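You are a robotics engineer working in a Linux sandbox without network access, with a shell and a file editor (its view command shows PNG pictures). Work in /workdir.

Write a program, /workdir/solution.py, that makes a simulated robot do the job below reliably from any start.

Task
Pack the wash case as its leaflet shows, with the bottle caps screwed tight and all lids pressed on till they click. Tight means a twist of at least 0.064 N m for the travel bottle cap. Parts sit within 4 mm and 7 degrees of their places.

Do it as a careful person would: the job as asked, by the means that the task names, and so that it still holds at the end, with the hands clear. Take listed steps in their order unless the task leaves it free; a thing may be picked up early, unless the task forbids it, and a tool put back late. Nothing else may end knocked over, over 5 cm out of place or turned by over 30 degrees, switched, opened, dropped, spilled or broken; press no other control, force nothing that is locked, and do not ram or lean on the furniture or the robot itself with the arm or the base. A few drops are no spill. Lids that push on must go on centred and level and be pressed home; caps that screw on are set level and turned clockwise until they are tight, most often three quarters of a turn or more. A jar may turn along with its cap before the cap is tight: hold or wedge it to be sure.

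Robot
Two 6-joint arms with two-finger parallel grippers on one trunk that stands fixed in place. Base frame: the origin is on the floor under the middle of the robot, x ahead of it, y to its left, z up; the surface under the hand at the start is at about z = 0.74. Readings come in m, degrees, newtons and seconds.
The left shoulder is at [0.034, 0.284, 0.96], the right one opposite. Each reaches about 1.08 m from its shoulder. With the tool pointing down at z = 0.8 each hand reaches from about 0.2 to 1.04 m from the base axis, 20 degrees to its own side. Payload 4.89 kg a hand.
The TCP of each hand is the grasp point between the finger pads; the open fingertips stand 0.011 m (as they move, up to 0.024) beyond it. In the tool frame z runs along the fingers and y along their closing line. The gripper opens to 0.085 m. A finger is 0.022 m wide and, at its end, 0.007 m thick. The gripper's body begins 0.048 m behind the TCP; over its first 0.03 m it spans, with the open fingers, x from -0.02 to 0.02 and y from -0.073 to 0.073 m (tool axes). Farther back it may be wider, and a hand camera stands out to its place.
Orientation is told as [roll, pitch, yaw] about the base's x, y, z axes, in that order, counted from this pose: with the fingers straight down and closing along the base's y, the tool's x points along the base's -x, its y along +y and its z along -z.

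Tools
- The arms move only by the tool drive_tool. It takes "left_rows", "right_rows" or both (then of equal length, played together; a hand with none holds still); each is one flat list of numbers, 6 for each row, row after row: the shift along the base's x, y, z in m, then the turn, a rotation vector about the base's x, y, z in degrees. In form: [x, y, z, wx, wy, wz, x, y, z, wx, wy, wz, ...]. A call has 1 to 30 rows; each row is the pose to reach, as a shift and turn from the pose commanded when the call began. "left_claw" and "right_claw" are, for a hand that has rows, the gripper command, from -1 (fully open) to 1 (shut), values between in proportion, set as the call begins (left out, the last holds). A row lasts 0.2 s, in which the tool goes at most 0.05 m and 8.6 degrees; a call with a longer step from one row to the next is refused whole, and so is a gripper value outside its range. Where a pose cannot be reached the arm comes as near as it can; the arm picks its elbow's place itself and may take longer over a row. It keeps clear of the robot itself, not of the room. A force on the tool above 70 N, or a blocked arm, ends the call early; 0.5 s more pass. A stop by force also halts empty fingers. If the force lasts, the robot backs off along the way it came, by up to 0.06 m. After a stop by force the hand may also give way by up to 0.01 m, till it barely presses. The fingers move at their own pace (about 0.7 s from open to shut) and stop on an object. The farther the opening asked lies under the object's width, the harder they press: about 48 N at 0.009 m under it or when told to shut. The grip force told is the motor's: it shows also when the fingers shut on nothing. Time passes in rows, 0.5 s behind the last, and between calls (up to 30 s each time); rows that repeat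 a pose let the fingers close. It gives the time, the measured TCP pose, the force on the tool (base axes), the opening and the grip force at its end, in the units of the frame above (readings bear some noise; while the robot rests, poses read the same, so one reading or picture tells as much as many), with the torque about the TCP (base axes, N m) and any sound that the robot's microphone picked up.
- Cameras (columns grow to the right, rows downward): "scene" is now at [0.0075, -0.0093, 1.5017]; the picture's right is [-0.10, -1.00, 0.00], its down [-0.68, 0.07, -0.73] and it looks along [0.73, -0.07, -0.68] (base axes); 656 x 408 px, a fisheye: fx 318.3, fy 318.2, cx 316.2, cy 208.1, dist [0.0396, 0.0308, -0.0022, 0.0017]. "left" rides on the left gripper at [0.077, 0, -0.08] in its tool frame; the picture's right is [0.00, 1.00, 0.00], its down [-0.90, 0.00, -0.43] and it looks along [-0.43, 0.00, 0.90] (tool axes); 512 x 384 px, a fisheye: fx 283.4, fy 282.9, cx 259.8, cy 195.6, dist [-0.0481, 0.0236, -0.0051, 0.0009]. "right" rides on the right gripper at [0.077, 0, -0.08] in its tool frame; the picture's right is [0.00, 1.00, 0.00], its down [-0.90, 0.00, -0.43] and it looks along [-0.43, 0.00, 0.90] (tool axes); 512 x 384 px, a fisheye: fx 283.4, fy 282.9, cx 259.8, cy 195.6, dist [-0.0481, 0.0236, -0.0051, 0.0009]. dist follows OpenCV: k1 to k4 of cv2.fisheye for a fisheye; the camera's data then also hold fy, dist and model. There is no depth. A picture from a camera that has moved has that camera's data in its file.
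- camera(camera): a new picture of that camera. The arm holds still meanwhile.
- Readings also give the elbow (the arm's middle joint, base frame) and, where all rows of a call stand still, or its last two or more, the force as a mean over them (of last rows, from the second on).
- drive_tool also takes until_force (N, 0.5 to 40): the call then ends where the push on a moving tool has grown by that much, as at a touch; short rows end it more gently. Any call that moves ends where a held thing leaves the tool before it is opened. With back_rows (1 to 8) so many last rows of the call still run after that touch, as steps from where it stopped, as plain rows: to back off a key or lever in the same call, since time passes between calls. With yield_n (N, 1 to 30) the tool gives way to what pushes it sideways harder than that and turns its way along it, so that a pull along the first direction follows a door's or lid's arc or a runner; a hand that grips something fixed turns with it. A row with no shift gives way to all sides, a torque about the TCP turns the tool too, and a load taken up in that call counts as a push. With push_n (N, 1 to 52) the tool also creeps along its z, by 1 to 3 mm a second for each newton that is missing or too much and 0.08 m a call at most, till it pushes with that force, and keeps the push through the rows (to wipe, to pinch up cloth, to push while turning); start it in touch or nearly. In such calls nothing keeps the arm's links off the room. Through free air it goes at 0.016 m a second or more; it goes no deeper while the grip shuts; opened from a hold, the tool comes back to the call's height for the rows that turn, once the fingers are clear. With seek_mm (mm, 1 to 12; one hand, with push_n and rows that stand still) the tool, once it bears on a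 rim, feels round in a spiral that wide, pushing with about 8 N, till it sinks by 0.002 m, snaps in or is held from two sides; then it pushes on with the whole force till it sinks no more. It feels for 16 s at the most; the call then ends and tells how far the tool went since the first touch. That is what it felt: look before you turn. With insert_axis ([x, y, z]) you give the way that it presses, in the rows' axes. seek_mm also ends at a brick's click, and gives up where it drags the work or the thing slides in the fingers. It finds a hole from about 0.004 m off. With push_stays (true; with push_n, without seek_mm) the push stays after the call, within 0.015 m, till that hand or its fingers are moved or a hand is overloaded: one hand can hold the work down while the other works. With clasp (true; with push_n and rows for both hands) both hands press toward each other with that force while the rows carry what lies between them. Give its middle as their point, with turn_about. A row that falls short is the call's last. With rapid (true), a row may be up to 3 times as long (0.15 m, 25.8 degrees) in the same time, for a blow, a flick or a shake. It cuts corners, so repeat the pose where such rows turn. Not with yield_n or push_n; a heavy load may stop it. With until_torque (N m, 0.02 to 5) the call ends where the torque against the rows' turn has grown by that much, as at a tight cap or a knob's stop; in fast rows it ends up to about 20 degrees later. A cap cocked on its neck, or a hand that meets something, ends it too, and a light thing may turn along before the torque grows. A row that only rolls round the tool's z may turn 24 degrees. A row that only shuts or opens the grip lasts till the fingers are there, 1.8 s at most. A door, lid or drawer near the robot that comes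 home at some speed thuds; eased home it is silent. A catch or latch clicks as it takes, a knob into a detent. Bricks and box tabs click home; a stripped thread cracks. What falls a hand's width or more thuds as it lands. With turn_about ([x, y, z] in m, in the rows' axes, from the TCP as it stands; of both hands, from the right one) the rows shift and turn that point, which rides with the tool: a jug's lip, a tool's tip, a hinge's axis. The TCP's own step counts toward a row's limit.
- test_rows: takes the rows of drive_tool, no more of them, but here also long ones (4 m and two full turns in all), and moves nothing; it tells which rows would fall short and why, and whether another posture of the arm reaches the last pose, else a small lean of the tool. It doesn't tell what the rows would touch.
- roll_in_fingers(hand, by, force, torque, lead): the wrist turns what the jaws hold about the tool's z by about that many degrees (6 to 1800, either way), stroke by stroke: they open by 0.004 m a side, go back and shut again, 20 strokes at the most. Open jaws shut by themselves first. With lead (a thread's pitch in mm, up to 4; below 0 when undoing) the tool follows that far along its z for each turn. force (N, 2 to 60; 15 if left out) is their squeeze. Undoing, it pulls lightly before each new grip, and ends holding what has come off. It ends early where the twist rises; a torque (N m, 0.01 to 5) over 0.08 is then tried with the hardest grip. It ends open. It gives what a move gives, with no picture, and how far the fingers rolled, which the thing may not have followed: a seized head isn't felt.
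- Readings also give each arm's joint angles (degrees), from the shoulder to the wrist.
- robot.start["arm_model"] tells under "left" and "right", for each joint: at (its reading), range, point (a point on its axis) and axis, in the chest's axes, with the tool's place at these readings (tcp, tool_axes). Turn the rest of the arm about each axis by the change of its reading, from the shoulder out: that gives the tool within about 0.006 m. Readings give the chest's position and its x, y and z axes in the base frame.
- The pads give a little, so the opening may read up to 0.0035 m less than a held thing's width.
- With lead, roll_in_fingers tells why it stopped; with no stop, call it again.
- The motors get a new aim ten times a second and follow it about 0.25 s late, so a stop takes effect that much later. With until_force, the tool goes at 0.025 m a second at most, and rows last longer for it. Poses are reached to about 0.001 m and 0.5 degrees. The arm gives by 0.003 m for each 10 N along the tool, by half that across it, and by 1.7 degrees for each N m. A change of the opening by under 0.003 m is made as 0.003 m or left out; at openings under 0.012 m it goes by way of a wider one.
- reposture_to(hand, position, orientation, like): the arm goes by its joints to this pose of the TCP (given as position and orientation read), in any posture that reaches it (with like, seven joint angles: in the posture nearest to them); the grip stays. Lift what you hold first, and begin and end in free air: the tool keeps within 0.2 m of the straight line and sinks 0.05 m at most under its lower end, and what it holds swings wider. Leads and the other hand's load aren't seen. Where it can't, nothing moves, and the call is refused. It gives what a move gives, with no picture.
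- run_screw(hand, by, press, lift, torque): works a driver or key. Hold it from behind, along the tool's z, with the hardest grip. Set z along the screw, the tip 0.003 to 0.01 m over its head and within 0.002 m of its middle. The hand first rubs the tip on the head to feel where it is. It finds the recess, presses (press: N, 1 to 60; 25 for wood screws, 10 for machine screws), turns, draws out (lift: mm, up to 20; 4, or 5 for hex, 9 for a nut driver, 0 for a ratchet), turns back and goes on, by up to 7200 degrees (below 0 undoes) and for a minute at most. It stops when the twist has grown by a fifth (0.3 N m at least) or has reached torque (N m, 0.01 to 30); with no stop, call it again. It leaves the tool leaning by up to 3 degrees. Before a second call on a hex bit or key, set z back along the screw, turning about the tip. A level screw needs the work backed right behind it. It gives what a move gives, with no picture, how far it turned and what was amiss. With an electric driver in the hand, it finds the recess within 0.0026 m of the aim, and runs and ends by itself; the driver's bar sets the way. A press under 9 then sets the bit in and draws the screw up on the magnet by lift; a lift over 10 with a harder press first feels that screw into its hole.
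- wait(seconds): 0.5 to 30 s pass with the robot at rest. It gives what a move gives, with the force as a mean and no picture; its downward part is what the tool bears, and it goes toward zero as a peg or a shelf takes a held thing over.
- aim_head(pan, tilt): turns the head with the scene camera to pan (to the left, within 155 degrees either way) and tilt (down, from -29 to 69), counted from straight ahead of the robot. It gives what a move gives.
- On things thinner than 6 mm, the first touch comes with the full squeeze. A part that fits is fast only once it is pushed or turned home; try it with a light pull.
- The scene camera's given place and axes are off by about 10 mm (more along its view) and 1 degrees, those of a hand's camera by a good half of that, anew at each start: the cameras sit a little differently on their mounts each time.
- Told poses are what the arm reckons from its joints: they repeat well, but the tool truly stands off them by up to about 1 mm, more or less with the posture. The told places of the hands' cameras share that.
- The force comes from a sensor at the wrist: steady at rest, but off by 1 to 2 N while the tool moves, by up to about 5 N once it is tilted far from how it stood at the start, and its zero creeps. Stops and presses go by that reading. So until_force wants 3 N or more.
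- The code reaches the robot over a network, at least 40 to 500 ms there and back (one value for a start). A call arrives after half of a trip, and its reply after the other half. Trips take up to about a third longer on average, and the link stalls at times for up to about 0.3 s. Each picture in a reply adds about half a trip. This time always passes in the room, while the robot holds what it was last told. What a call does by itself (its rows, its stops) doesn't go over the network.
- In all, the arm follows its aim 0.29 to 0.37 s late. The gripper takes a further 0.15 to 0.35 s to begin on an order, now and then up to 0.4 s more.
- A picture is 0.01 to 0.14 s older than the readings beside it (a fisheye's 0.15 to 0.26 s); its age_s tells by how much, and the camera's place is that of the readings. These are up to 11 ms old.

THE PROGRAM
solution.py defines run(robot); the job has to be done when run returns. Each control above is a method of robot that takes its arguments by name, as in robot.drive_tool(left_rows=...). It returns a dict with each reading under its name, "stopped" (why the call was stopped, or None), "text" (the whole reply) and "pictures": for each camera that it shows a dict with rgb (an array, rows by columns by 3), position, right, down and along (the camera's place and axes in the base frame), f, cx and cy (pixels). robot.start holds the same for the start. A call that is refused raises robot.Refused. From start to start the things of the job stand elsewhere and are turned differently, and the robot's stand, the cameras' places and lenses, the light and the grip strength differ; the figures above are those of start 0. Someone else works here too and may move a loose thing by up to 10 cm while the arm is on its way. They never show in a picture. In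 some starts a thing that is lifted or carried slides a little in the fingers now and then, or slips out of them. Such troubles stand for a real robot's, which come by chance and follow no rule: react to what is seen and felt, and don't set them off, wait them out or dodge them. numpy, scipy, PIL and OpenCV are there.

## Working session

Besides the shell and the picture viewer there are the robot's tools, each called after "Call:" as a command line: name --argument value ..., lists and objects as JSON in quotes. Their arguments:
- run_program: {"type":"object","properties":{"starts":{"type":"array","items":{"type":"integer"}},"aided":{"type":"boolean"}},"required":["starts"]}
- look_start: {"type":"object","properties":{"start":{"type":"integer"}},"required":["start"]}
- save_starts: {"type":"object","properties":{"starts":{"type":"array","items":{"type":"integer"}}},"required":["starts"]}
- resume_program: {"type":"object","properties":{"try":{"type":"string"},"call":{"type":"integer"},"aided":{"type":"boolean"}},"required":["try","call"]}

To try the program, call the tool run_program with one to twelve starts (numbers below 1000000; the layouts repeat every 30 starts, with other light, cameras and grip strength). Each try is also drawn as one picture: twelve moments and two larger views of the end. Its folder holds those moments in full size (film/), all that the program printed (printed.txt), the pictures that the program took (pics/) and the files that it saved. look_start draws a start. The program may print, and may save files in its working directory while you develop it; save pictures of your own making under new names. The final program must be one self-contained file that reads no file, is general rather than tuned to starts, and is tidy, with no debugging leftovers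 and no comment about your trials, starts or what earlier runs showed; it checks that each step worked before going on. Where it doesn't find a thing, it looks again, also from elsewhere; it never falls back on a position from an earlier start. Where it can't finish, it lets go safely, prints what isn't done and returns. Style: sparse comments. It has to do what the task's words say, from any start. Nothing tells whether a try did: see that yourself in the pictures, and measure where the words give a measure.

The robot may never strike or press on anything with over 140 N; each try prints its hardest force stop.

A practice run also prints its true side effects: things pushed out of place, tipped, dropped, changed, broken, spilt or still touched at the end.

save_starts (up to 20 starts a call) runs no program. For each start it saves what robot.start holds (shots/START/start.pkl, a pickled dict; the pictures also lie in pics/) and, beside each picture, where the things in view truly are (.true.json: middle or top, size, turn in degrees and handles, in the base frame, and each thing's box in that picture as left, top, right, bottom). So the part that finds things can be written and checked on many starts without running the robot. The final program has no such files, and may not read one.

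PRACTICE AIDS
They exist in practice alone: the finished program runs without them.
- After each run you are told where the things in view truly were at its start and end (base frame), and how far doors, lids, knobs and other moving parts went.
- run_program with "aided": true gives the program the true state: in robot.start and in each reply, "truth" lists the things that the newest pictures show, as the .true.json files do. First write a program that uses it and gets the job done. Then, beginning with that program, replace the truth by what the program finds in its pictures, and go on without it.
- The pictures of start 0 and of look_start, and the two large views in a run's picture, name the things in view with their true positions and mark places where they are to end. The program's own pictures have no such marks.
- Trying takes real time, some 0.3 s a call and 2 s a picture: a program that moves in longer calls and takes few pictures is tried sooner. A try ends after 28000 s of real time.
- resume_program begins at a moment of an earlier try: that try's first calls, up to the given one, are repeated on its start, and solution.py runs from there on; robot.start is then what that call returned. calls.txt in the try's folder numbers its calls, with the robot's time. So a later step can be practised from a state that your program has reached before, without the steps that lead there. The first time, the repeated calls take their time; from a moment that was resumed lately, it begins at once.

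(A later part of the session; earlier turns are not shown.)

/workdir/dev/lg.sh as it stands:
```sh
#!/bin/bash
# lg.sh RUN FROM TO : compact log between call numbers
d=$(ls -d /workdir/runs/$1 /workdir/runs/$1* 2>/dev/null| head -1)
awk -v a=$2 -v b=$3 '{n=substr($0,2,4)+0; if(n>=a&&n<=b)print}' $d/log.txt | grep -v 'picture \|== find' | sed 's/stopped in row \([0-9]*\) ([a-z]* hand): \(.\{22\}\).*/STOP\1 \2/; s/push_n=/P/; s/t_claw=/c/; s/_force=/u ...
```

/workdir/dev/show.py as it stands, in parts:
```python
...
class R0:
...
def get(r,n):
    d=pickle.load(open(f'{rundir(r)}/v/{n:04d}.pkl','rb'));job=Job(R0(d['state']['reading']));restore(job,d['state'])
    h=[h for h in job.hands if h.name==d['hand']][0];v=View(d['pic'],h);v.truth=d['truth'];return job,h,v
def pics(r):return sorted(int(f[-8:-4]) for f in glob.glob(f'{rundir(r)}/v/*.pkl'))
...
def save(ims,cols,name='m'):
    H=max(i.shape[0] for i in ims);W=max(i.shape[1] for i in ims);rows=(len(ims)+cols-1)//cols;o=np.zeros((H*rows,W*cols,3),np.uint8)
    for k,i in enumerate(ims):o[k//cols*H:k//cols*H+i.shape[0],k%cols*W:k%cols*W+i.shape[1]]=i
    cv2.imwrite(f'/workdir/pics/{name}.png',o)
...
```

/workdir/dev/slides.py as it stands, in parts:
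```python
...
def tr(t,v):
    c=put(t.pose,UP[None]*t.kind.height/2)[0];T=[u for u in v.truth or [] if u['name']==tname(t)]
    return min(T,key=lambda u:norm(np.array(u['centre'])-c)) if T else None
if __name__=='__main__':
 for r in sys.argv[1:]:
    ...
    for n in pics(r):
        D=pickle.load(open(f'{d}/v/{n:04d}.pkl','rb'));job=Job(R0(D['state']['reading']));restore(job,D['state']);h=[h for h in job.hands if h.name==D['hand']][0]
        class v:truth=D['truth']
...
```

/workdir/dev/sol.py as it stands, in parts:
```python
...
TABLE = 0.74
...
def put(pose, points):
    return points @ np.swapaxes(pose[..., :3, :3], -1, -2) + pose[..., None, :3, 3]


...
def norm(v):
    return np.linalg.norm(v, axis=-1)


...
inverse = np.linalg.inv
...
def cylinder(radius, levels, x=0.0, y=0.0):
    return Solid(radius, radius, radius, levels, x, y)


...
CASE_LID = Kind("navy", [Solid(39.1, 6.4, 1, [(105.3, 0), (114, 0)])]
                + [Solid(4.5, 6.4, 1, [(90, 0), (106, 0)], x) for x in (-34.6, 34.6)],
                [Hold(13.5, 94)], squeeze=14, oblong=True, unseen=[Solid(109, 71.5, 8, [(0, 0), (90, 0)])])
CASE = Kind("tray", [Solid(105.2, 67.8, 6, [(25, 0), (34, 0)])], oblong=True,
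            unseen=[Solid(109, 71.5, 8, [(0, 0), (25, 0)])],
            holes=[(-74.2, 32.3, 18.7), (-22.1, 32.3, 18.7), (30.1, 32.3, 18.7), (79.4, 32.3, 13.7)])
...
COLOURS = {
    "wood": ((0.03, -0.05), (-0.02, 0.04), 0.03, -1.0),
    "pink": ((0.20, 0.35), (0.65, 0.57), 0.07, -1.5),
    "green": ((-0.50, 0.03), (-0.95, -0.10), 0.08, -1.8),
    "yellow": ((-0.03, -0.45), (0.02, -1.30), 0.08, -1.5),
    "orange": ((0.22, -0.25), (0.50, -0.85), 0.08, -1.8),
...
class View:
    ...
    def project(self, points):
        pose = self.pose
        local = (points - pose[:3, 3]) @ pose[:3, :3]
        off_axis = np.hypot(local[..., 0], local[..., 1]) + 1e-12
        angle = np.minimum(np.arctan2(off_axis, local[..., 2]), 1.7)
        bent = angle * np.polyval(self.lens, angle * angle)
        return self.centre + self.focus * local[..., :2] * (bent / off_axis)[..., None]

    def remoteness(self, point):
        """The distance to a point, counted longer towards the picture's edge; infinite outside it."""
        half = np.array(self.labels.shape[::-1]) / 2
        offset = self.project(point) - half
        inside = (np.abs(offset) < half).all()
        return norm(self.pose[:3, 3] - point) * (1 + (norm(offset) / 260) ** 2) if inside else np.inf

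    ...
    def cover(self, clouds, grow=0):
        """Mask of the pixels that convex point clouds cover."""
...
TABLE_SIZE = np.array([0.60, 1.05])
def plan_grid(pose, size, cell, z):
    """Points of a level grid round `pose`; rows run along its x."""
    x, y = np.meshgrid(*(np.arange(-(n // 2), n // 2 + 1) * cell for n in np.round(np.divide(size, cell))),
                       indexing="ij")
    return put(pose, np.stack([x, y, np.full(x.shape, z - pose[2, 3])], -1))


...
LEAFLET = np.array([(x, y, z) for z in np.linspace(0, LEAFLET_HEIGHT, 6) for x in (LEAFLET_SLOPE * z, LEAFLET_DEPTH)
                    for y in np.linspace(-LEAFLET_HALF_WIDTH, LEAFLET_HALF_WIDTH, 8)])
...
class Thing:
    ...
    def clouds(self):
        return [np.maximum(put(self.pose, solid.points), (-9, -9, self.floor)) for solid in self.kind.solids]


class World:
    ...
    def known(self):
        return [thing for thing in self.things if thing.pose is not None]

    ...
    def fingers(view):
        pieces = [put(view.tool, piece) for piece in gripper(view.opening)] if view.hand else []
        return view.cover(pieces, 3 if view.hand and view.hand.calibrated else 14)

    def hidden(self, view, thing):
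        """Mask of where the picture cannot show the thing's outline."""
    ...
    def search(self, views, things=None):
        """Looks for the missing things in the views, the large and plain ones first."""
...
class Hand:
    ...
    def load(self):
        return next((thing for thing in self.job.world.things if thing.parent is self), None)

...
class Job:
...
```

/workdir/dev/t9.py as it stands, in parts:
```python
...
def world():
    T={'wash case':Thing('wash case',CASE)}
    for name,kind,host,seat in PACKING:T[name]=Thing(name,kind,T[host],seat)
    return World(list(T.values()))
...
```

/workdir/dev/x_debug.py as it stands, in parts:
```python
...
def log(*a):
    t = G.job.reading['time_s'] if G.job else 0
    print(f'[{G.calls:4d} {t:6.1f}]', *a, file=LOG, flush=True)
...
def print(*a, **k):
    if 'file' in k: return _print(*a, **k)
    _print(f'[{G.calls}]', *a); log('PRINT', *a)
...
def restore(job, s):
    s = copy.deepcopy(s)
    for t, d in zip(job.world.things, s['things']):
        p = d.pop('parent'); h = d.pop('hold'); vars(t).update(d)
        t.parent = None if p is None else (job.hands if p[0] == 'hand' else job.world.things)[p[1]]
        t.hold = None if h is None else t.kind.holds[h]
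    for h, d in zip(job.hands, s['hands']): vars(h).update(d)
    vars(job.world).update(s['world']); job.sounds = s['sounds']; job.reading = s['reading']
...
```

View /workdir/pics/m.png

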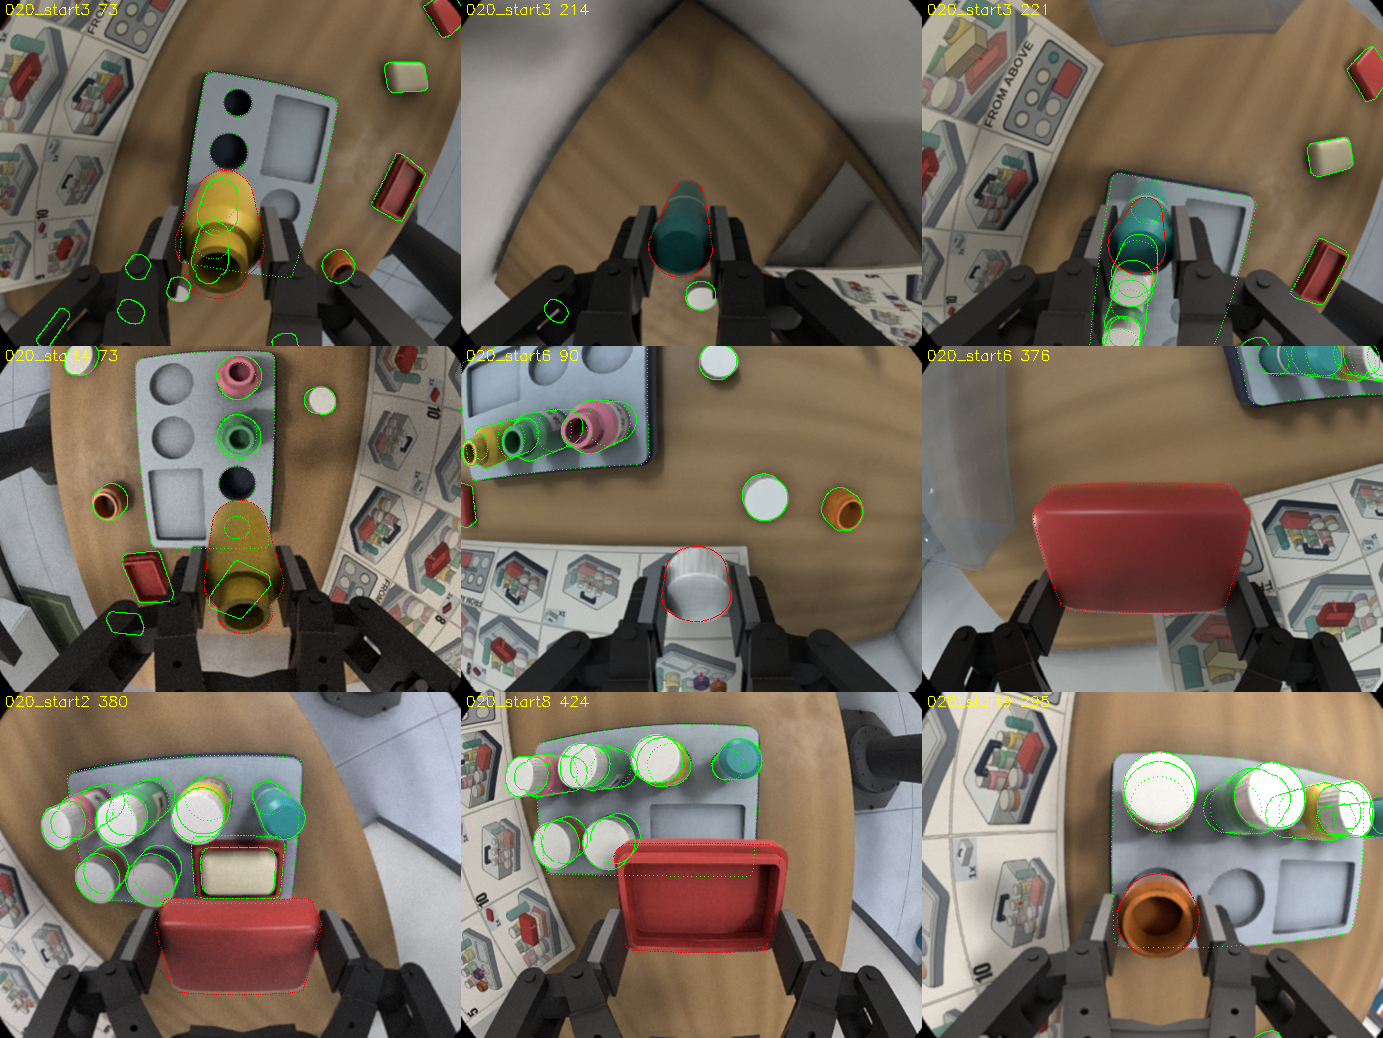

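```bash
cd /workdir; dev/lg.sh 020_start9 322 334 'give5' | cut -c1-150; echo; dev/lg.sh 020_start2 166 173 | cut -c1-150; echo; dev/lg.sh 020_start6 124 129| cut -c1-150; echo; dev/lg.sh 020_start7 334 339| cut -c1-150; echo;  dev/lg.sh 020_start8 267 274| cut -c1-150; cd dev; python3 show.py 020_start9 $(python3 -c "
from show import *
print(*pics('020_start9')[-2:],str(pics('020_start9')[-1])+'L')") 020_start8 269
```

```text
322 l n10 d[-172.04 256.96 -0.72] w[2.17 5.52 41.21] c-0.318 -> p [669.2 334.5 889.1] o [0.2 6. 0.3] F [0. 0.4 -1.1] T [-0.04, 0.0, 0.01] g56.8/0 
323 errs wash case:[0.76 0.12 0. -0.38] soap dish lid:[-1.52 -2.04 -0.2 -0.27]
324 l n1 d[0.24 -0.27 -0.04] w[-0.06 -0. -0.04] -> p [669.2 334.3 889.1] o [0.2 6.1 0.3] F [0.2 0.3 -0.8] T [-0.03, 0.03, 0.01] g56.8/0 
325 l n27 d[0.11 -0.03 -122.1] w[-0.06 -0.03 -0.04] uf7 -> p [669.7 334.8 766.6] o [0.2 6.1 0.3] F [-0.6 0.1 -0.8] T [-0.02, -0.1, 0.01] g56.4/0 
326 l n5 d[0. 0. 0.] w[0. 0. 0.] c0.2 -> p [669.8 334.8 766.7] o [0.2 6.1 0.3] F [-0.6 0.3 -1.] T [-0.05, -0.1, 0.02] g41.2/30 
327 l n9 d[0. 0. 127.89] w[0. 0. 0.] -> p [669.5 334.6 894.7] o [0.2 6.1 0.3] F [-0.4 0. -0.8] T [0.02, -0.06, -0.01] g41.2/29 
328 fit day cream pot's lid give1.0 58/58=0.92 move [-0.23 -0.24 0.21] [0.01 -0.04 -0.]
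328 errs wash case:[0.76 0.12 0. -0.38] day cream pot's lid:[1.18 0.41 0.36] soap dish lid:[-1.52 -2.04 -0.2 -0.27]
328 == place left
329 l n18 d[220.45 -249.91 -0.21] w[-0.05 0.15 128.53] -> p [890.3 84.3 894.9] o [-0.2 6.1 128.5] F [-1.1 -0.3 -0.3] T [0.05, -0.15, 0.02] g41.2/30 
330 fit day cream pot's lid give1.0 54/59=0.84 move [0.19 -0.62 0.18] [0.04 0.02 0.]
330 fit wash case give6 61/116=0.50 move [-0.13 0.13 0.] [0. 0. 0.03]
330 errs wash case:[0.76 0.12 0. -0.38] day cream pot's lid:[0.56 -0.17 0.74] soap dish lid:[-1.52 -2.04 -0.2 -0.27]
331 l n1 d[5.06 -5.96 -0.31] w[-0.12 0.06 0.05] -> p [895.1 78.4 893.7] o [-0.2 6. 128.5] F [-0.7 0. -0.4] T [0.0, -0.09, 0.01] g41.2/29 
332 l n7 d[0.02 0.03 -50.82] w[-0.12 0.06 0.08] -> p [895. 78.7 843.5] o [0.5 6.2 128.6] F [-0.3 -0.5 -0.2] T [0.09, -0.05, 0.03] g41.2/29 
333 fit day cream pot's lid give1.0 52/61=0.79 move [0.3 -0.07 0.14] [0.04 0.03 -0.]
333 fit wash case give6 20/99=0.19 move [-0.26 0.14 0.] [0. 0. 0.19]
333 Traceback (most recent call last):

166 l n3 d[0. 0. 46.26] w[0. -0. 0.] -> p [733.3 106.3 890.9] o [0.5 -0.4 -81.3] F [0.2 -0.2 0.3] T [0.01, 0.03, 0.0] g38.4/0 
167 l n19 d[49.25 207.35 -0.95] w[-0.41 0.55 131.19] c-0.0353 -> p [782.5 313.9 889.9] o [-0.1 -0.1 49.8] F [-0.5 -1.1 0.5] T [0.15, -0.07, 0.01] g44.
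168 fit day cream pot give6 27/34=0.69 move [1.16 -0.15 0.] [0. 0. 0.]
168 fit night cream pot give6 15/15=0.75 move [1.6 1.93 0.] [0. 0. 0.]
168 errs wash case:[-0.94 0.55 0. 0.08]
169 l n1 d[0.21 0.35 0.05] w[-0. 0.04 0.] -> p [782.5 313.8 890.] o [-0.1 -0.1 49.8] F [-0.1 -1. 0.4] T [0.12, -0.02, 0.01] g44.4/0 
170 l n27 d[-0.02 0.1 -120.35] w[-0. 0.04 0.] uf7 -> p [783. 313.9 770.2] o [-0.1 -0.1 49.8] F [-0.8 0. 0.7] T [0.0, -0.11, 0.01] g44.4/0 
171 l n5 d[0. 0. 0.] w[0. 0. 0.] c0.482 -> p [783. 313.9 770.3] o [-0.1 -0.1 49.8] F [-0.9 -0.1 0.] T [0.01, -0.12, 0.02] g22.4/0 
172 l n5 d[0. 0. 0.] w[0. 0. 0.] c-0.0353 -> p [783. 313.9 770.3] o [-0.1 -0.1 49.8] F [-0.5 -0.4 0.4] T [0.05, -0.07, 0.02] g44.4/0 
172 PRINT the fingers missed the conditioner bottle's cap; trying again
173 l n7 d[0. 0. 120.1] w[0. -0. -0.] -> p [782.7 314. 889.9] o [-0.1 -0.1 49.8] F [-0.3 -0.7 0.6] T [0.11, -0.04, -0.02] g44.4/0 

124 l n19 d[-201.96 177.32 -1.06] w[-0.09 0.37 131.74] c-0.0353 -> p [628.1 248.3 890.2] o [0.1 0.1 70.1] F [0.7 -0.6 0.8] T [0.13, 0.09, 0.01] g44.4/
125 errs wash case:[-1.54 0.25 0. 0.52]
126 l n1 d[0.2 -0.74 -0.04] w[0.02 -0.04 -0.03] -> p [627.8 247.4 890.3] o [0.2 0.1 70.1] F [0.1 -0.1 0.6] T [0.05, 0.02, 0.02] g44.4/0 
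127 l n27 d[0.06 0.02 -120.44] w[0.01 -0.07 -0.03] uf7 -> p [628. 247.3 770.3] o [-0.2 -0.1 70.1] F [-0.3 -0.2 0.8] T [0.06, -0.04, -0.01] g44.4/0 
128 l n5 d[0. 0. 0.] w[0. 0. 0.] c0.482 -> p [628. 247.3 770.3] o [-0.2 -0.1 70.1] F [-0.4 -0.2 0.7] T [0.06, -0.07, -0.01] g22.3/0 
129 l n5 d[0. 0. 0.] w[0. 0. 0.] c-0.0353 -> p [628. 247.3 770.3] o [-0.2 -0.1 70.1] F [-0.6 0.3 0.6] T [0.0, -0.1, -0.01] g44.4/0 
129 PRINT the fingers missed the shower gel bottle's cap; trying again

334 l n7 d[-112. -43.16 -13.49] w[-0.05 -0.09 38.15] c-1 -> p [669.7 -31.2 879.5] o [0.1 -0.2 -12.3] F [0.4 0.6 0.3] T [-0.07, 0.05, -0.01] g85.1/0 
335 fit wash case give6 91/103=0.84 move [-0.17 -0.17 0.] [0. 0. -0.12]
335 errs wash case:[0.51 0.87 0. -0.27]
336 l n1 d[0.66 -0.29 -0.15] w[-0.02 0.07 -0.59] -> p [669.8 -31.1 879.4] o [0.1 -0.2 -12.8] F [0.4 0.5 0.4] T [-0.05, 0.05, -0.01] g85.1/0 
337 l n25 d[0.12 -0.14 -112.36] w[-0.02 0.07 0.05] uf7 -> p [670.3 -31.2 766.5] o [0.1 -0.2 -12.8] F [0.1 -0.1 0.4] T [0.03, 0.01, -0.01] g85.1/0 
338 l n5 d[0. 0. 0.] w[0. 0. 0.] c-0.541 -> p [670.3 -31.2 766.5] o [0.1 -0.2 -12.8] F [0.1 -0.1 0.4] T [0.01, 0.02, 0.0] g65.9/0 
339 l n5 d[0. 0. 0.] w[0. 0. 0.] c-1 -> p [670.3 -31.2 766.5] o [0.1 -0.2 -12.8] F [0.3 -0.2 0.4] T [0.04, 0.04, 0.0] g85.1/0 
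339 PRINT the fingers missed the soap dish; trying again

267 fit wash case give6 128/128=0.96 move [-0.54 0.26 0.] [0. 0. -0.01]
267 errs wash case:[-0.39 0.23 0. 0.34]
267 fit night cream pot give0.7 53/56=0.87 move [0.5 -0.01 0.] [0. 0. -0.]
267 ######## pack day cream pot's lid cpu 13
267 == pick day cream pot's lid left Hold(width=42, tips=3.5, yaw=0.0, aside=0.0, cost=0.0) angles [0. 6. 0.] cost 0.2
268 l n11 d[-210.25 257.4 -2.74] w[1.26 -5.83 -28.24] c-0.318 -> p [615.7 318.3 889.] o [0.1 5.8 -0.1] F [0.4 0.1 -0.6] T [-0.01, 0.05, -0.03] g56.1/0
269 errs wash case:[-0.39 0.23 0. 0.34]
270 l n1 d[0.16 -0.17 -0.01] w[-0.03 0.06 0.03] -> p [615.7 318.2 888.9] o [0.1 5.9 -0.1] F [0.9 0.1 -0.7] T [0.0, 0.12, -0.02] g56.1/0 
271 l n27 d[0.04 0.02 -122.04] w[-0.03 0.03 0.03] uf7 -> p [616.4 318.1 770.2] o [0. 5.9 -0.1] F [0.1 -0.1 0.3] T [-0.02, 0.04, -0.01] g56.4/0 STOP27 
271 PRINT the fingers met something beside the day cream pot's lid; trying again
271 == pick day cream pot's lid left Hold(width=42, tips=3.5, yaw=0.0, aside=0.0, cost=0.0) angles [0. 6. 0.] cost 0.2
272 l n6 d[0. 0. 118.66] w[0. 0. 0.] -> p [616.2 318. 888.7] o [0.1 5.8 -0.1] F [0.7 0.1 -0.9] T [-0.03, 0.15, -0.02] g56.4/0 
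273 l n4 d[-0.5 0.21 0.15] w[-0.03 0.13 0.1] c-0.318 -> p [616.1 318. 888.4] o [0.1 5.9 -0.1] F [1. -0.3 -0.8] T [0.03, 0.18, -0.03] g56.1/0 
274 fit day cream pot's lid give6 0/90=0.00 move [0. 0. 0.] [0. 0. 0.]
274 errs wash case:[-0.39 0.23 0. 0.34]
274 PRINT the day cream pot's lid has moved; trying again
274 == pick day cream pot's lid left Hold(width=42, tips=3.5, yaw=0.0, aside=0.0, cost=0.0) angles [0. 6. 0.] cost 0.2
```

View /workdir/pics/m.png

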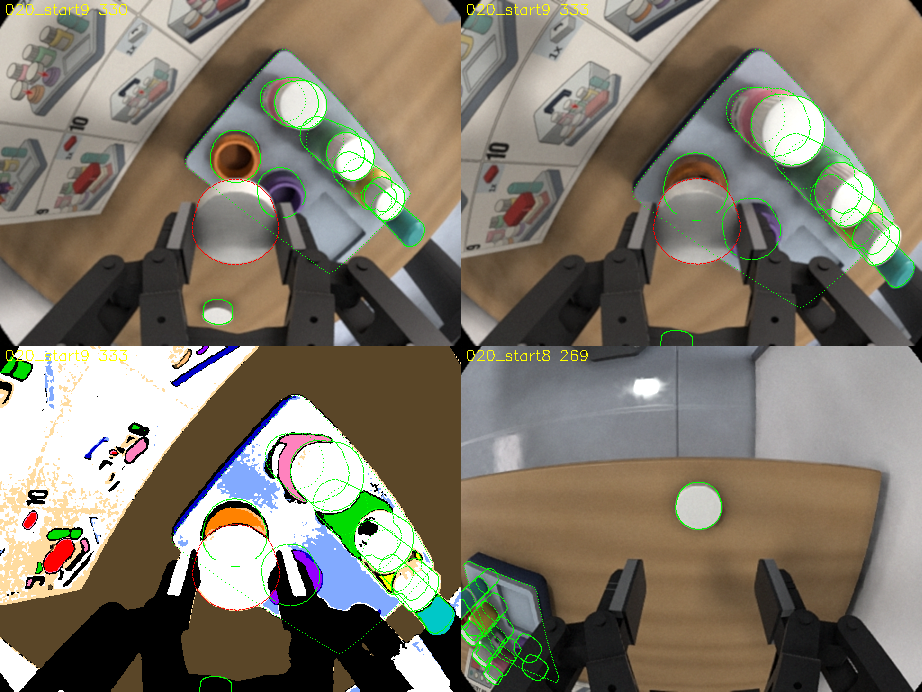

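```bash
cd /workdir; cat > dev/ins.py <<'EOF'
# summary of insertion tries per placing
import sys,re,glob
for d in sorted(sum((glob.glob(f'/workdir/runs/{r}*') for r in sys.argv[1:]),[])):
    out=[];cur=None
    for l in open(d+'/log.txt'):
        if '######## pack' in l:name=l.split('pack ')[1].split(' cpu')[0];cur=[name,int(l[1:5]),0,0];out.append(cur)
        if cur and 'probe' in l:cur[2]+=1
        if cur and re.search(r' n3 d\[ *-?0\. +-?0\. +10\.\]',l):cur[3]+=1
    print(d.split('/')[-1],' '.join(f"{n.replace(' bottle','').replace(' cream','')}@{c}:{k}" for n,c,p,k in out if k))
EOF
python3 dev/ins.py 019 020; dev/lg.sh 020_start1 447 466 'give6\|n2 d\|n3 d\|n4 d' | cut -c1-150;  echo; dev/lg.sh 020_start8 330 349 'give6\|n2 d\|n3 d\|n4 d' | cut -c1-150
```

```text
019_start0 
020_start1 shampoo@26:1 conditioner@72:12 soap dish lid@443:12 wash case lid@549:3
020_start2 soap dish lid@369:2
020_start3 toothbrush tube@205:72
020_start4 conditioner@64:12 soap dish@403:1 wash case lid@476:4
020_start6 day pot@233:1 soap dish lid@368:12
020_start7 night pot@246:2 wash case lid@407:3
020_start8 soap dish@327:13 wash case lid@487:15
020_start9 conditioner@64:8
447 r n1 d[1.22 0.75 0.12] w[-0.04 0.05 0.93] -> p [637.9 -364.3 878.5] o [0.1 0.1 -110.9] F [-0.8 -0.1 -0.4] T [-0.03, -0.09, -0.03] g85.3/0 
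448 r n26 d[-0.04 -0.02 -115.86] w[-0.02 0.04 -0.02] uf7 -> p [637.4 -364.4 763.] o [0.1 0.2 -110.9] F [-0.4 0.1 -0.1] T [-0.03, -0.04, -0.02] g85.3/0
449 r n5 d[0. 0. 0.] w[0. 0. 0.] c-0.694 -> p [637.5 -364.4 763.4] o [0.1 0.2 -110.9] F [-0.9 0.1 0.8] T [-0.02, -0.02, -0.01] g80.0/43 
450 r n9 d[0. 0. 128.4] w[0. 0. 0.] -> p [637.3 -364.3 891.6] o [0.1 0.1 -110.9] F [-0.6 0. -0.6] T [-0.02, -0.05, -0.03] g80.0/43 
451 fit soap dish lid give1.0 39/73=0.50 move [0.48 -0.33 0.05] [0.13 -0.11 -0.15]
451 fit soap dish lid give5 56/73=0.72 move [0.77 -0.23 0.56] [3.82 -2.19 0.77]
451 errs wash case:[-0.84 0.23 0. -0.02] soap dish lid:[0.5 -1.41 0.49 0.76]
451 == place right
452 r n17 d[156.17 291.92 0.78] w[-4.49 -2.28 111.9] -> p [793.9 -71.9 892.2] o [-0.7 -4.1 1.] F [-1.1 -0.2 -1.1] T [0.0, -0.13, -0.03] g80.0/43 
453 fit soap dish lid give1.0 47/58=0.75 move [0.26 0.02 0.16] [-0.02 -0.02 -0.05]
453 fit soap dish lid give5 50/59=0.78 move [-0.09 -0.11 0.24] [-0.39 -1.47 -0.58]
453 errs wash case:[0.17 1.18 0. 0.06] soap dish lid:[1.74 1.35 0.94 0.61]
454 r n1 d[0.79 0.75 -0.16] w[0.06 0. 0.11] -> p [795. -71.1 892.4] o [-0.7 -4.2 1.] F [-1.1 -0.4 -0.8] T [0.02, -0.14, -0.02] g80.0/43 
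455 r n7 d[-0.13 -0.13 -59.1] w[0.05 0.02 0.08] -> p [795.1 -71.6 832.8] o [-0.7 -4.1 1.5] F [-0.6 -0.2 -0.1] T [-0.01, -0.05, -0.02] g80.0/44 
456 fit soap dish lid give1.0 42/52=0.74 move [-0.34 0.37 -0.] [-0.06 -0.1 0.04]
456 fit soap dish lid give5 47/53=0.81 move [-0.45 0.13 -0.05] [-1.11 -1.5 -0.95]
456 errs wash case:[0.04 1.36 0. 0.08] soap dish lid:[1.58 1.89 0.53 1.14]
456 fit soap dish give0.7 4/7=0.33 move [0.09 0.13 0.] [0. 0. -0.14]
457 r n6 d[0.11 -0.21 -19.95] w[0.11 0.09 -0.11] uf6 -> p [794.9 -71.7 813.4] o [-0.7 -4.1 1.5] F [-0.4 -0.3 -0.3] T [0.01, -0.03, -0.02] g80.0/43 
459 r n8 d[0.04 -0.08 -6.05] w[-0.02 0.02 0.01] -> p [794.8 -71.4 807.7] o [-0.5 -4.2 1.1] F [-1.1 0. 3.3] T [-0.12, -0.1, -0.04] g80.0/43 
462 fit soap dish lid give1.0 44/52=0.77 move [0.21 0.03 0.12] [-0.05 -0.08 -0.06]
462 fit soap dish lid give5 44/52=0.77 move [0.22 -0.09 0.03] [-0.65 -1.11 -0.58]
462 errs wash case:[0.29 1.65 0. 0.08] soap dish lid:[1.47 1.01 1.26 0.7]
462 fit soap dish give0.7 5/7=0.42 move [0.16 0.26 0.] [0. 0. -0.09]
463 r n7 d[0. 0.47 -20.25] w[0.03 0.1 0.08] uf6 -> p [795.6 -71.7 812.6] o [-0.4 -4.1 1.1] F [-0.3 0.2 -0.4] T [-0.04, -0.02, -0.04] g80.0/43 
465 r n8 d[-0.01 -0.07 -6.21] w[-0.03 0.01 0.03] -> p [796.4 -71.5 810.4] o [0. -3.7 1.1] F [-1.1 -0.4 8.9] T [0.16, 0.35, 0.0] g80.0/43 

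330 l n17 d[63.15 -106.85 -12.08] w[-6.04 3.63 90.06] c-1 -> p [829.7 -126.1 881.5] o [0. 17.6 104.] F [-1. -0.1 -1.1] T [-0.08, -0.11, 0.01] g85.3/0 
331 errs wash case:[0.14 -0.15 0. 0.42]
332 l n1 d[0.65 0.92 0.11] w[-0.12 -0.03 -0.12] -> p [830.9 -125. 882.] o [0.1 18.2 104.1] F [-0.7 0.1 -0.7] T [-0.08, -0.07, 0.01] g85.3/0 
333 l n25 d[-0.2 -0.11 -112.49] w[0.07 -0.01 -0.04] uf7 -> p [830.4 -124.8 769.2] o [0.1 18.1 104.1] F [-0.9 0.5 -0.6] T [-0.14, -0.09, 0.01] g85.3/0 
334 l n5 d[0. 0. 0.] w[0. 0. 0.] c-0.541 -> p [830.4 -124.8 770.3] o [0.1 18.1 104.1] F [-0.2 0.2 1.6] T [-0.04, -0.13, -0.01] g72.8/39 
335 l n9 d[0. 0. 128.95] w[0. 0. 0.] -> p [830.3 -124.7 898.4] o [0.1 18.1 104.1] F [-0.6 0.1 -0.8] T [-0.09, -0.07, -0.04] g72.8/39 
336 fit soap dish give1.0 65/79=0.77 move [0.46 -0.26 -0.04] [-0.01 0.08 0.18]
336 fit soap dish give5 73/78=0.88 move [-0.53 -1.03 -0.05] [-6.21 0.83 0.89]
336 errs wash case:[0.14 -0.15 0. 0.42] soap dish:[-0.25 0.79 -0.75 0.69]
336 == place left
337 l n1 d[0. 0. 4.16] w[0. -0. -0.02] -> p [829.8 -124.6 902.4] o [0.1 18.1 104.1] F [-0.9 0.2 -1.4] T [-0.14, -0.11, -0.01] g72.8/39 
338 l n8 d[-71.49 229.07 -2.55] w[5.89 -2.17 -26.3] -> p [758.6 104.1 900.] o [-2.4 12.2 77.] F [-0.2 0. -1.4] T [-0.09, -0.03, -0.01] g72.8/40 
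339 fit soap dish give1.0 77/78=0.93 move [0.75 0.33 -0.05] [-0.04 -0.05 -0.13]
339 fit soap dish give5 75/78=0.90 move [1.32 0.12 0.03] [-1.42 -1.13 -0.58]
339 errs wash case:[-0.06 -0.24 0. 0.28] soap dish:[-0.08 1.01 -0.72 1.22]
340 l n1 d[-4.59 -16.85 0.03] w[0.04 0.11 0.47] -> p [754.3 87.1 899.7] o [-2.4 12.2 77.1] F [-0.3 0.5 -1.5] T [-0.12, -0.02, -0.03] g72.8/39 
341 l n8 d[-0.08 0.06 -69.92] w[0.01 0.07 -0.33] -> p [754.3 87.2 829.7] o [-2.4 12.2 77.1] F [-0.7 -0.2 -1.] T [-0.04, -0.09, 0.0] g72.8/39 
342 fit soap dish give1.0 72/79=0.86 move [0.2 -0.19 -0.26] [-0.02 -0.03 -0.13]
342 fit soap dish give5 65/72=0.84 move [0.41 -0.41 -0.21] [-2.56 -0.19 -0.38]
342 errs wash case:[0.19 -0.15 0. 0.36] soap dish:[0.83 0.92 -0.28 1.19]
343 l n6 d[-0.1 0.24 -19.65] w[0.03 0.1 0.19] uf6 -> p [754. 87. 810.1] o [-1.9 12.3 77.2] F [-0.1 0.1 -1.1] T [-0.08, -0.01, -0.02] g72.8/40 
345 l n8 d[0.07 -0.18 -6.05] w[0.01 -0.07 -0.1] -> p [754.2 87.7 802.6] o [-2.4 12.1 77.1] F [-0.7 0.9 -0.9] T [-0.05, -0.08, 0.0] g72.8/39 
346 l n7 d[0. 0. -8.] w[0. 0. 0.] uf5 -> p [754.1 87.6 802.1] o [-2.1 12.4 77.5] F [-0.2 0.4 -0.3] T [-0.06, 0.0, -0.02] g72.8/39 STOP5 the force on t
349 fit soap dish give1.0 67/78=0.81 move [-0.67 0.29 -0.02] [-0.05 -0.08 0.02]
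349 fit soap dish give5 65/76=0.80 move [0.02 -0.34 0.59] [-3.69 -0.21 -0.2]
349 errs wash case:[0.17 -0.29 0. 0.41] soap dish:[-0.16 0.75 -0.18 0.55]
```

```bash
cd /workdir/dev; cat > held.py <<'EOF'
from slides import *
def carries(runs):
    out=[]
    for r in runs:
      for d in sorted(glob.glob(f'/workdir/runs/{r}*')):
        r=d.split('/')[-1];cur=None
        for n in pics(r):
            D=pickle.load(open(f'{d}/v/{n:04d}.pkl','rb'));job=Job(R0(D['state']['reading']));restore(job,D['state']);h=[h for h in job.hands if h.name==D['hand']][0]
            class v:truth=D['truth']
            t=h.load
            if t is None:cur=None;continue
            if cur is None:cur=dict(run=r,name=t.name,local=t.local.copy(),pics=[],truth=[]);out.append(cur)
            u=tr(t,v);cur['pics'].append(n);cur['truth'].append(None if u is None else np.r_[put(inverse(h.pose),np.array([u['centre']]))[0]*1e3,u['tilt']])
    return out
if __name__=='__main__':
    C=carries(sys.argv[1:]);pickle.dump(C,open('carries.pkl','wb'));print(len(C))
    for c in C:
        if c['truth'][0] is None or c['truth'][0][3]>0:print(c['run'],c['name'],c['pics'][:4],[None if t is None else t[3] for t in c['truth'][:4]])
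EOF
python3 held.py 019 020
cat > scat.py <<'EOF'
from show import *
import sol
S={}
def tone(rgb):
    logs = np.log(cv2.GaussianBlur(rgb, (0, 0), 0.8) + 8)
    t = np.dstack([logs[..., 0] - logs[..., 1], logs[..., 2] - logs[..., 1], logs.max(-1)])
    s = t[::3, ::3].reshape(-1, 3);s = s[s[:, 2] > 3.7];wood = np.array([0.205, -0.30, 4.7])
    for spread in (0.2, 0.12, 0.08):
        near = norm(s[:, :2] - wood[:2]) < spread
        if near.sum() > 100:wood = np.median(s[near], axis=0)
    return t-wood
rng=np.random.default_rng(0)
for d in sorted(glob.glob('/workdir/runs/020*')):
    r=d.split('/')[-1]
    for n in pics(r)[14:100:2]:
        job,h,v=get(r,n);T=tone(v.rgb);allm=np.zeros(v.labels.shape,np.uint8)
        for t in job.world.known():
            if v.remoteness(t.middle)<.5:
                m=v.cover(t.clouds()[:1]);m=cv2.erode(m,np.ones((7,7)))&~job.world.hidden(v,t)&1
                if t.kind is CASE:m&=~v.cover([put(t.pose,cylinder(rr+2,[(33,0),(34,0)],x,y).points) for x,y,rr in CASE.holes])&1
                if t.kind is CASE_LID and t.parent is not h:continue
                p=T[m>0]
                if len(p):S.setdefault(t.kind.colour,[]).append(p[rng.integers(len(p),size=60)])
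        g=plan_grid(job.world.table,TABLE_SIZE-.06,.02,TABLE).reshape(-1,3);px=np.round(v.project(g)).astype(int);ok=(px>=0).all(1)&(px<(512,384)).all(1)
        m=v.cover([put(job.world.leaflet,LEAFLET)]+[c for t in job.world.known() for c in t.clouds()],5)|job.world.fingers(v);px=px[ok];px=px[m[px[:,1],px[:,0]]==0]
        if len(px):S.setdefault('wood',[]).append(T[px[:,1],px[:,0]][rng.integers(len(px),size=80)])
S={k:np.vstack(v) for k,v in S.items()};pickle.dump(S,open('tones.pkl','wb'))
def plot(x0,x1,y0,y1,keys,W=640):
    im=np.zeros((W,W,3),np.uint8);f=lambda a,b:(int((a-x0)/(x1-x0)*W),int((y1-b)/(y1-y0)*W))
    for k in keys:
        col=PAL[list(COLOURS).index(k)][::-1].tolist()
        for a,b,l in S[k][rng.integers(len(S[k]),size=2500)]:cv2.circle(im,f(a,b),0,col,-1)
    for k,(p,q,tol,_) in COLOURS.items():cv2.line(im,f(*p),f(*q),(128,128,128),2)
    return im
save([plot(-1.5,1.4,-1.5,1.4,list(S)),plot(-.55,.25,-.2,.8,['wood','soap','white','tray','navy'])],2)
for k,v in S.items():print(k,len(v),np.percentile(v[:,2],[1,10,50,90]))
EOF
python3 scat.py
```

```text
120
020_start7 toothbrush tube [214, 216, 219] [np.float64(1.0), np.float64(1.0), np.float64(1.0)]
020_start8 soap [447, 449, 452] [np.float64(1.0), np.float64(0.0), np.float64(0.0)]
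020_start9 toothbrush tube [270, 272, 275] [np.float64(1.0), np.float64(1.0), np.float64(2.0)]
tray 15240 [-0.903 -0.404  0.121  0.372]
pink 12060 [-1.354 -0.531 -0.117  0.317]
white 44820 [-0.529 -0.154  0.361  0.528]
teal 9900 [-1.084 -0.736 -0.228  0.138]
wood 26400 [-0.507 -0.241  0.012  0.14 ]
green 13500 [-1.616 -0.803 -0.319  0.113]
yellow 12480 [-1.411 -0.612 -0.081  0.34 ]
orange 8100 [-1.334 -0.782 -0.313  0.171]
red 11520 [-1.064 -0.613 -0.048  0.271]
purple 8040 [-1.698 -1.087 -0.443 -0.02 ]
soap 3900 [-0.796 -0.32   0.345  0.511]
navy 300 [-1.584 -1.392 -0.833 -0.39 ]
```

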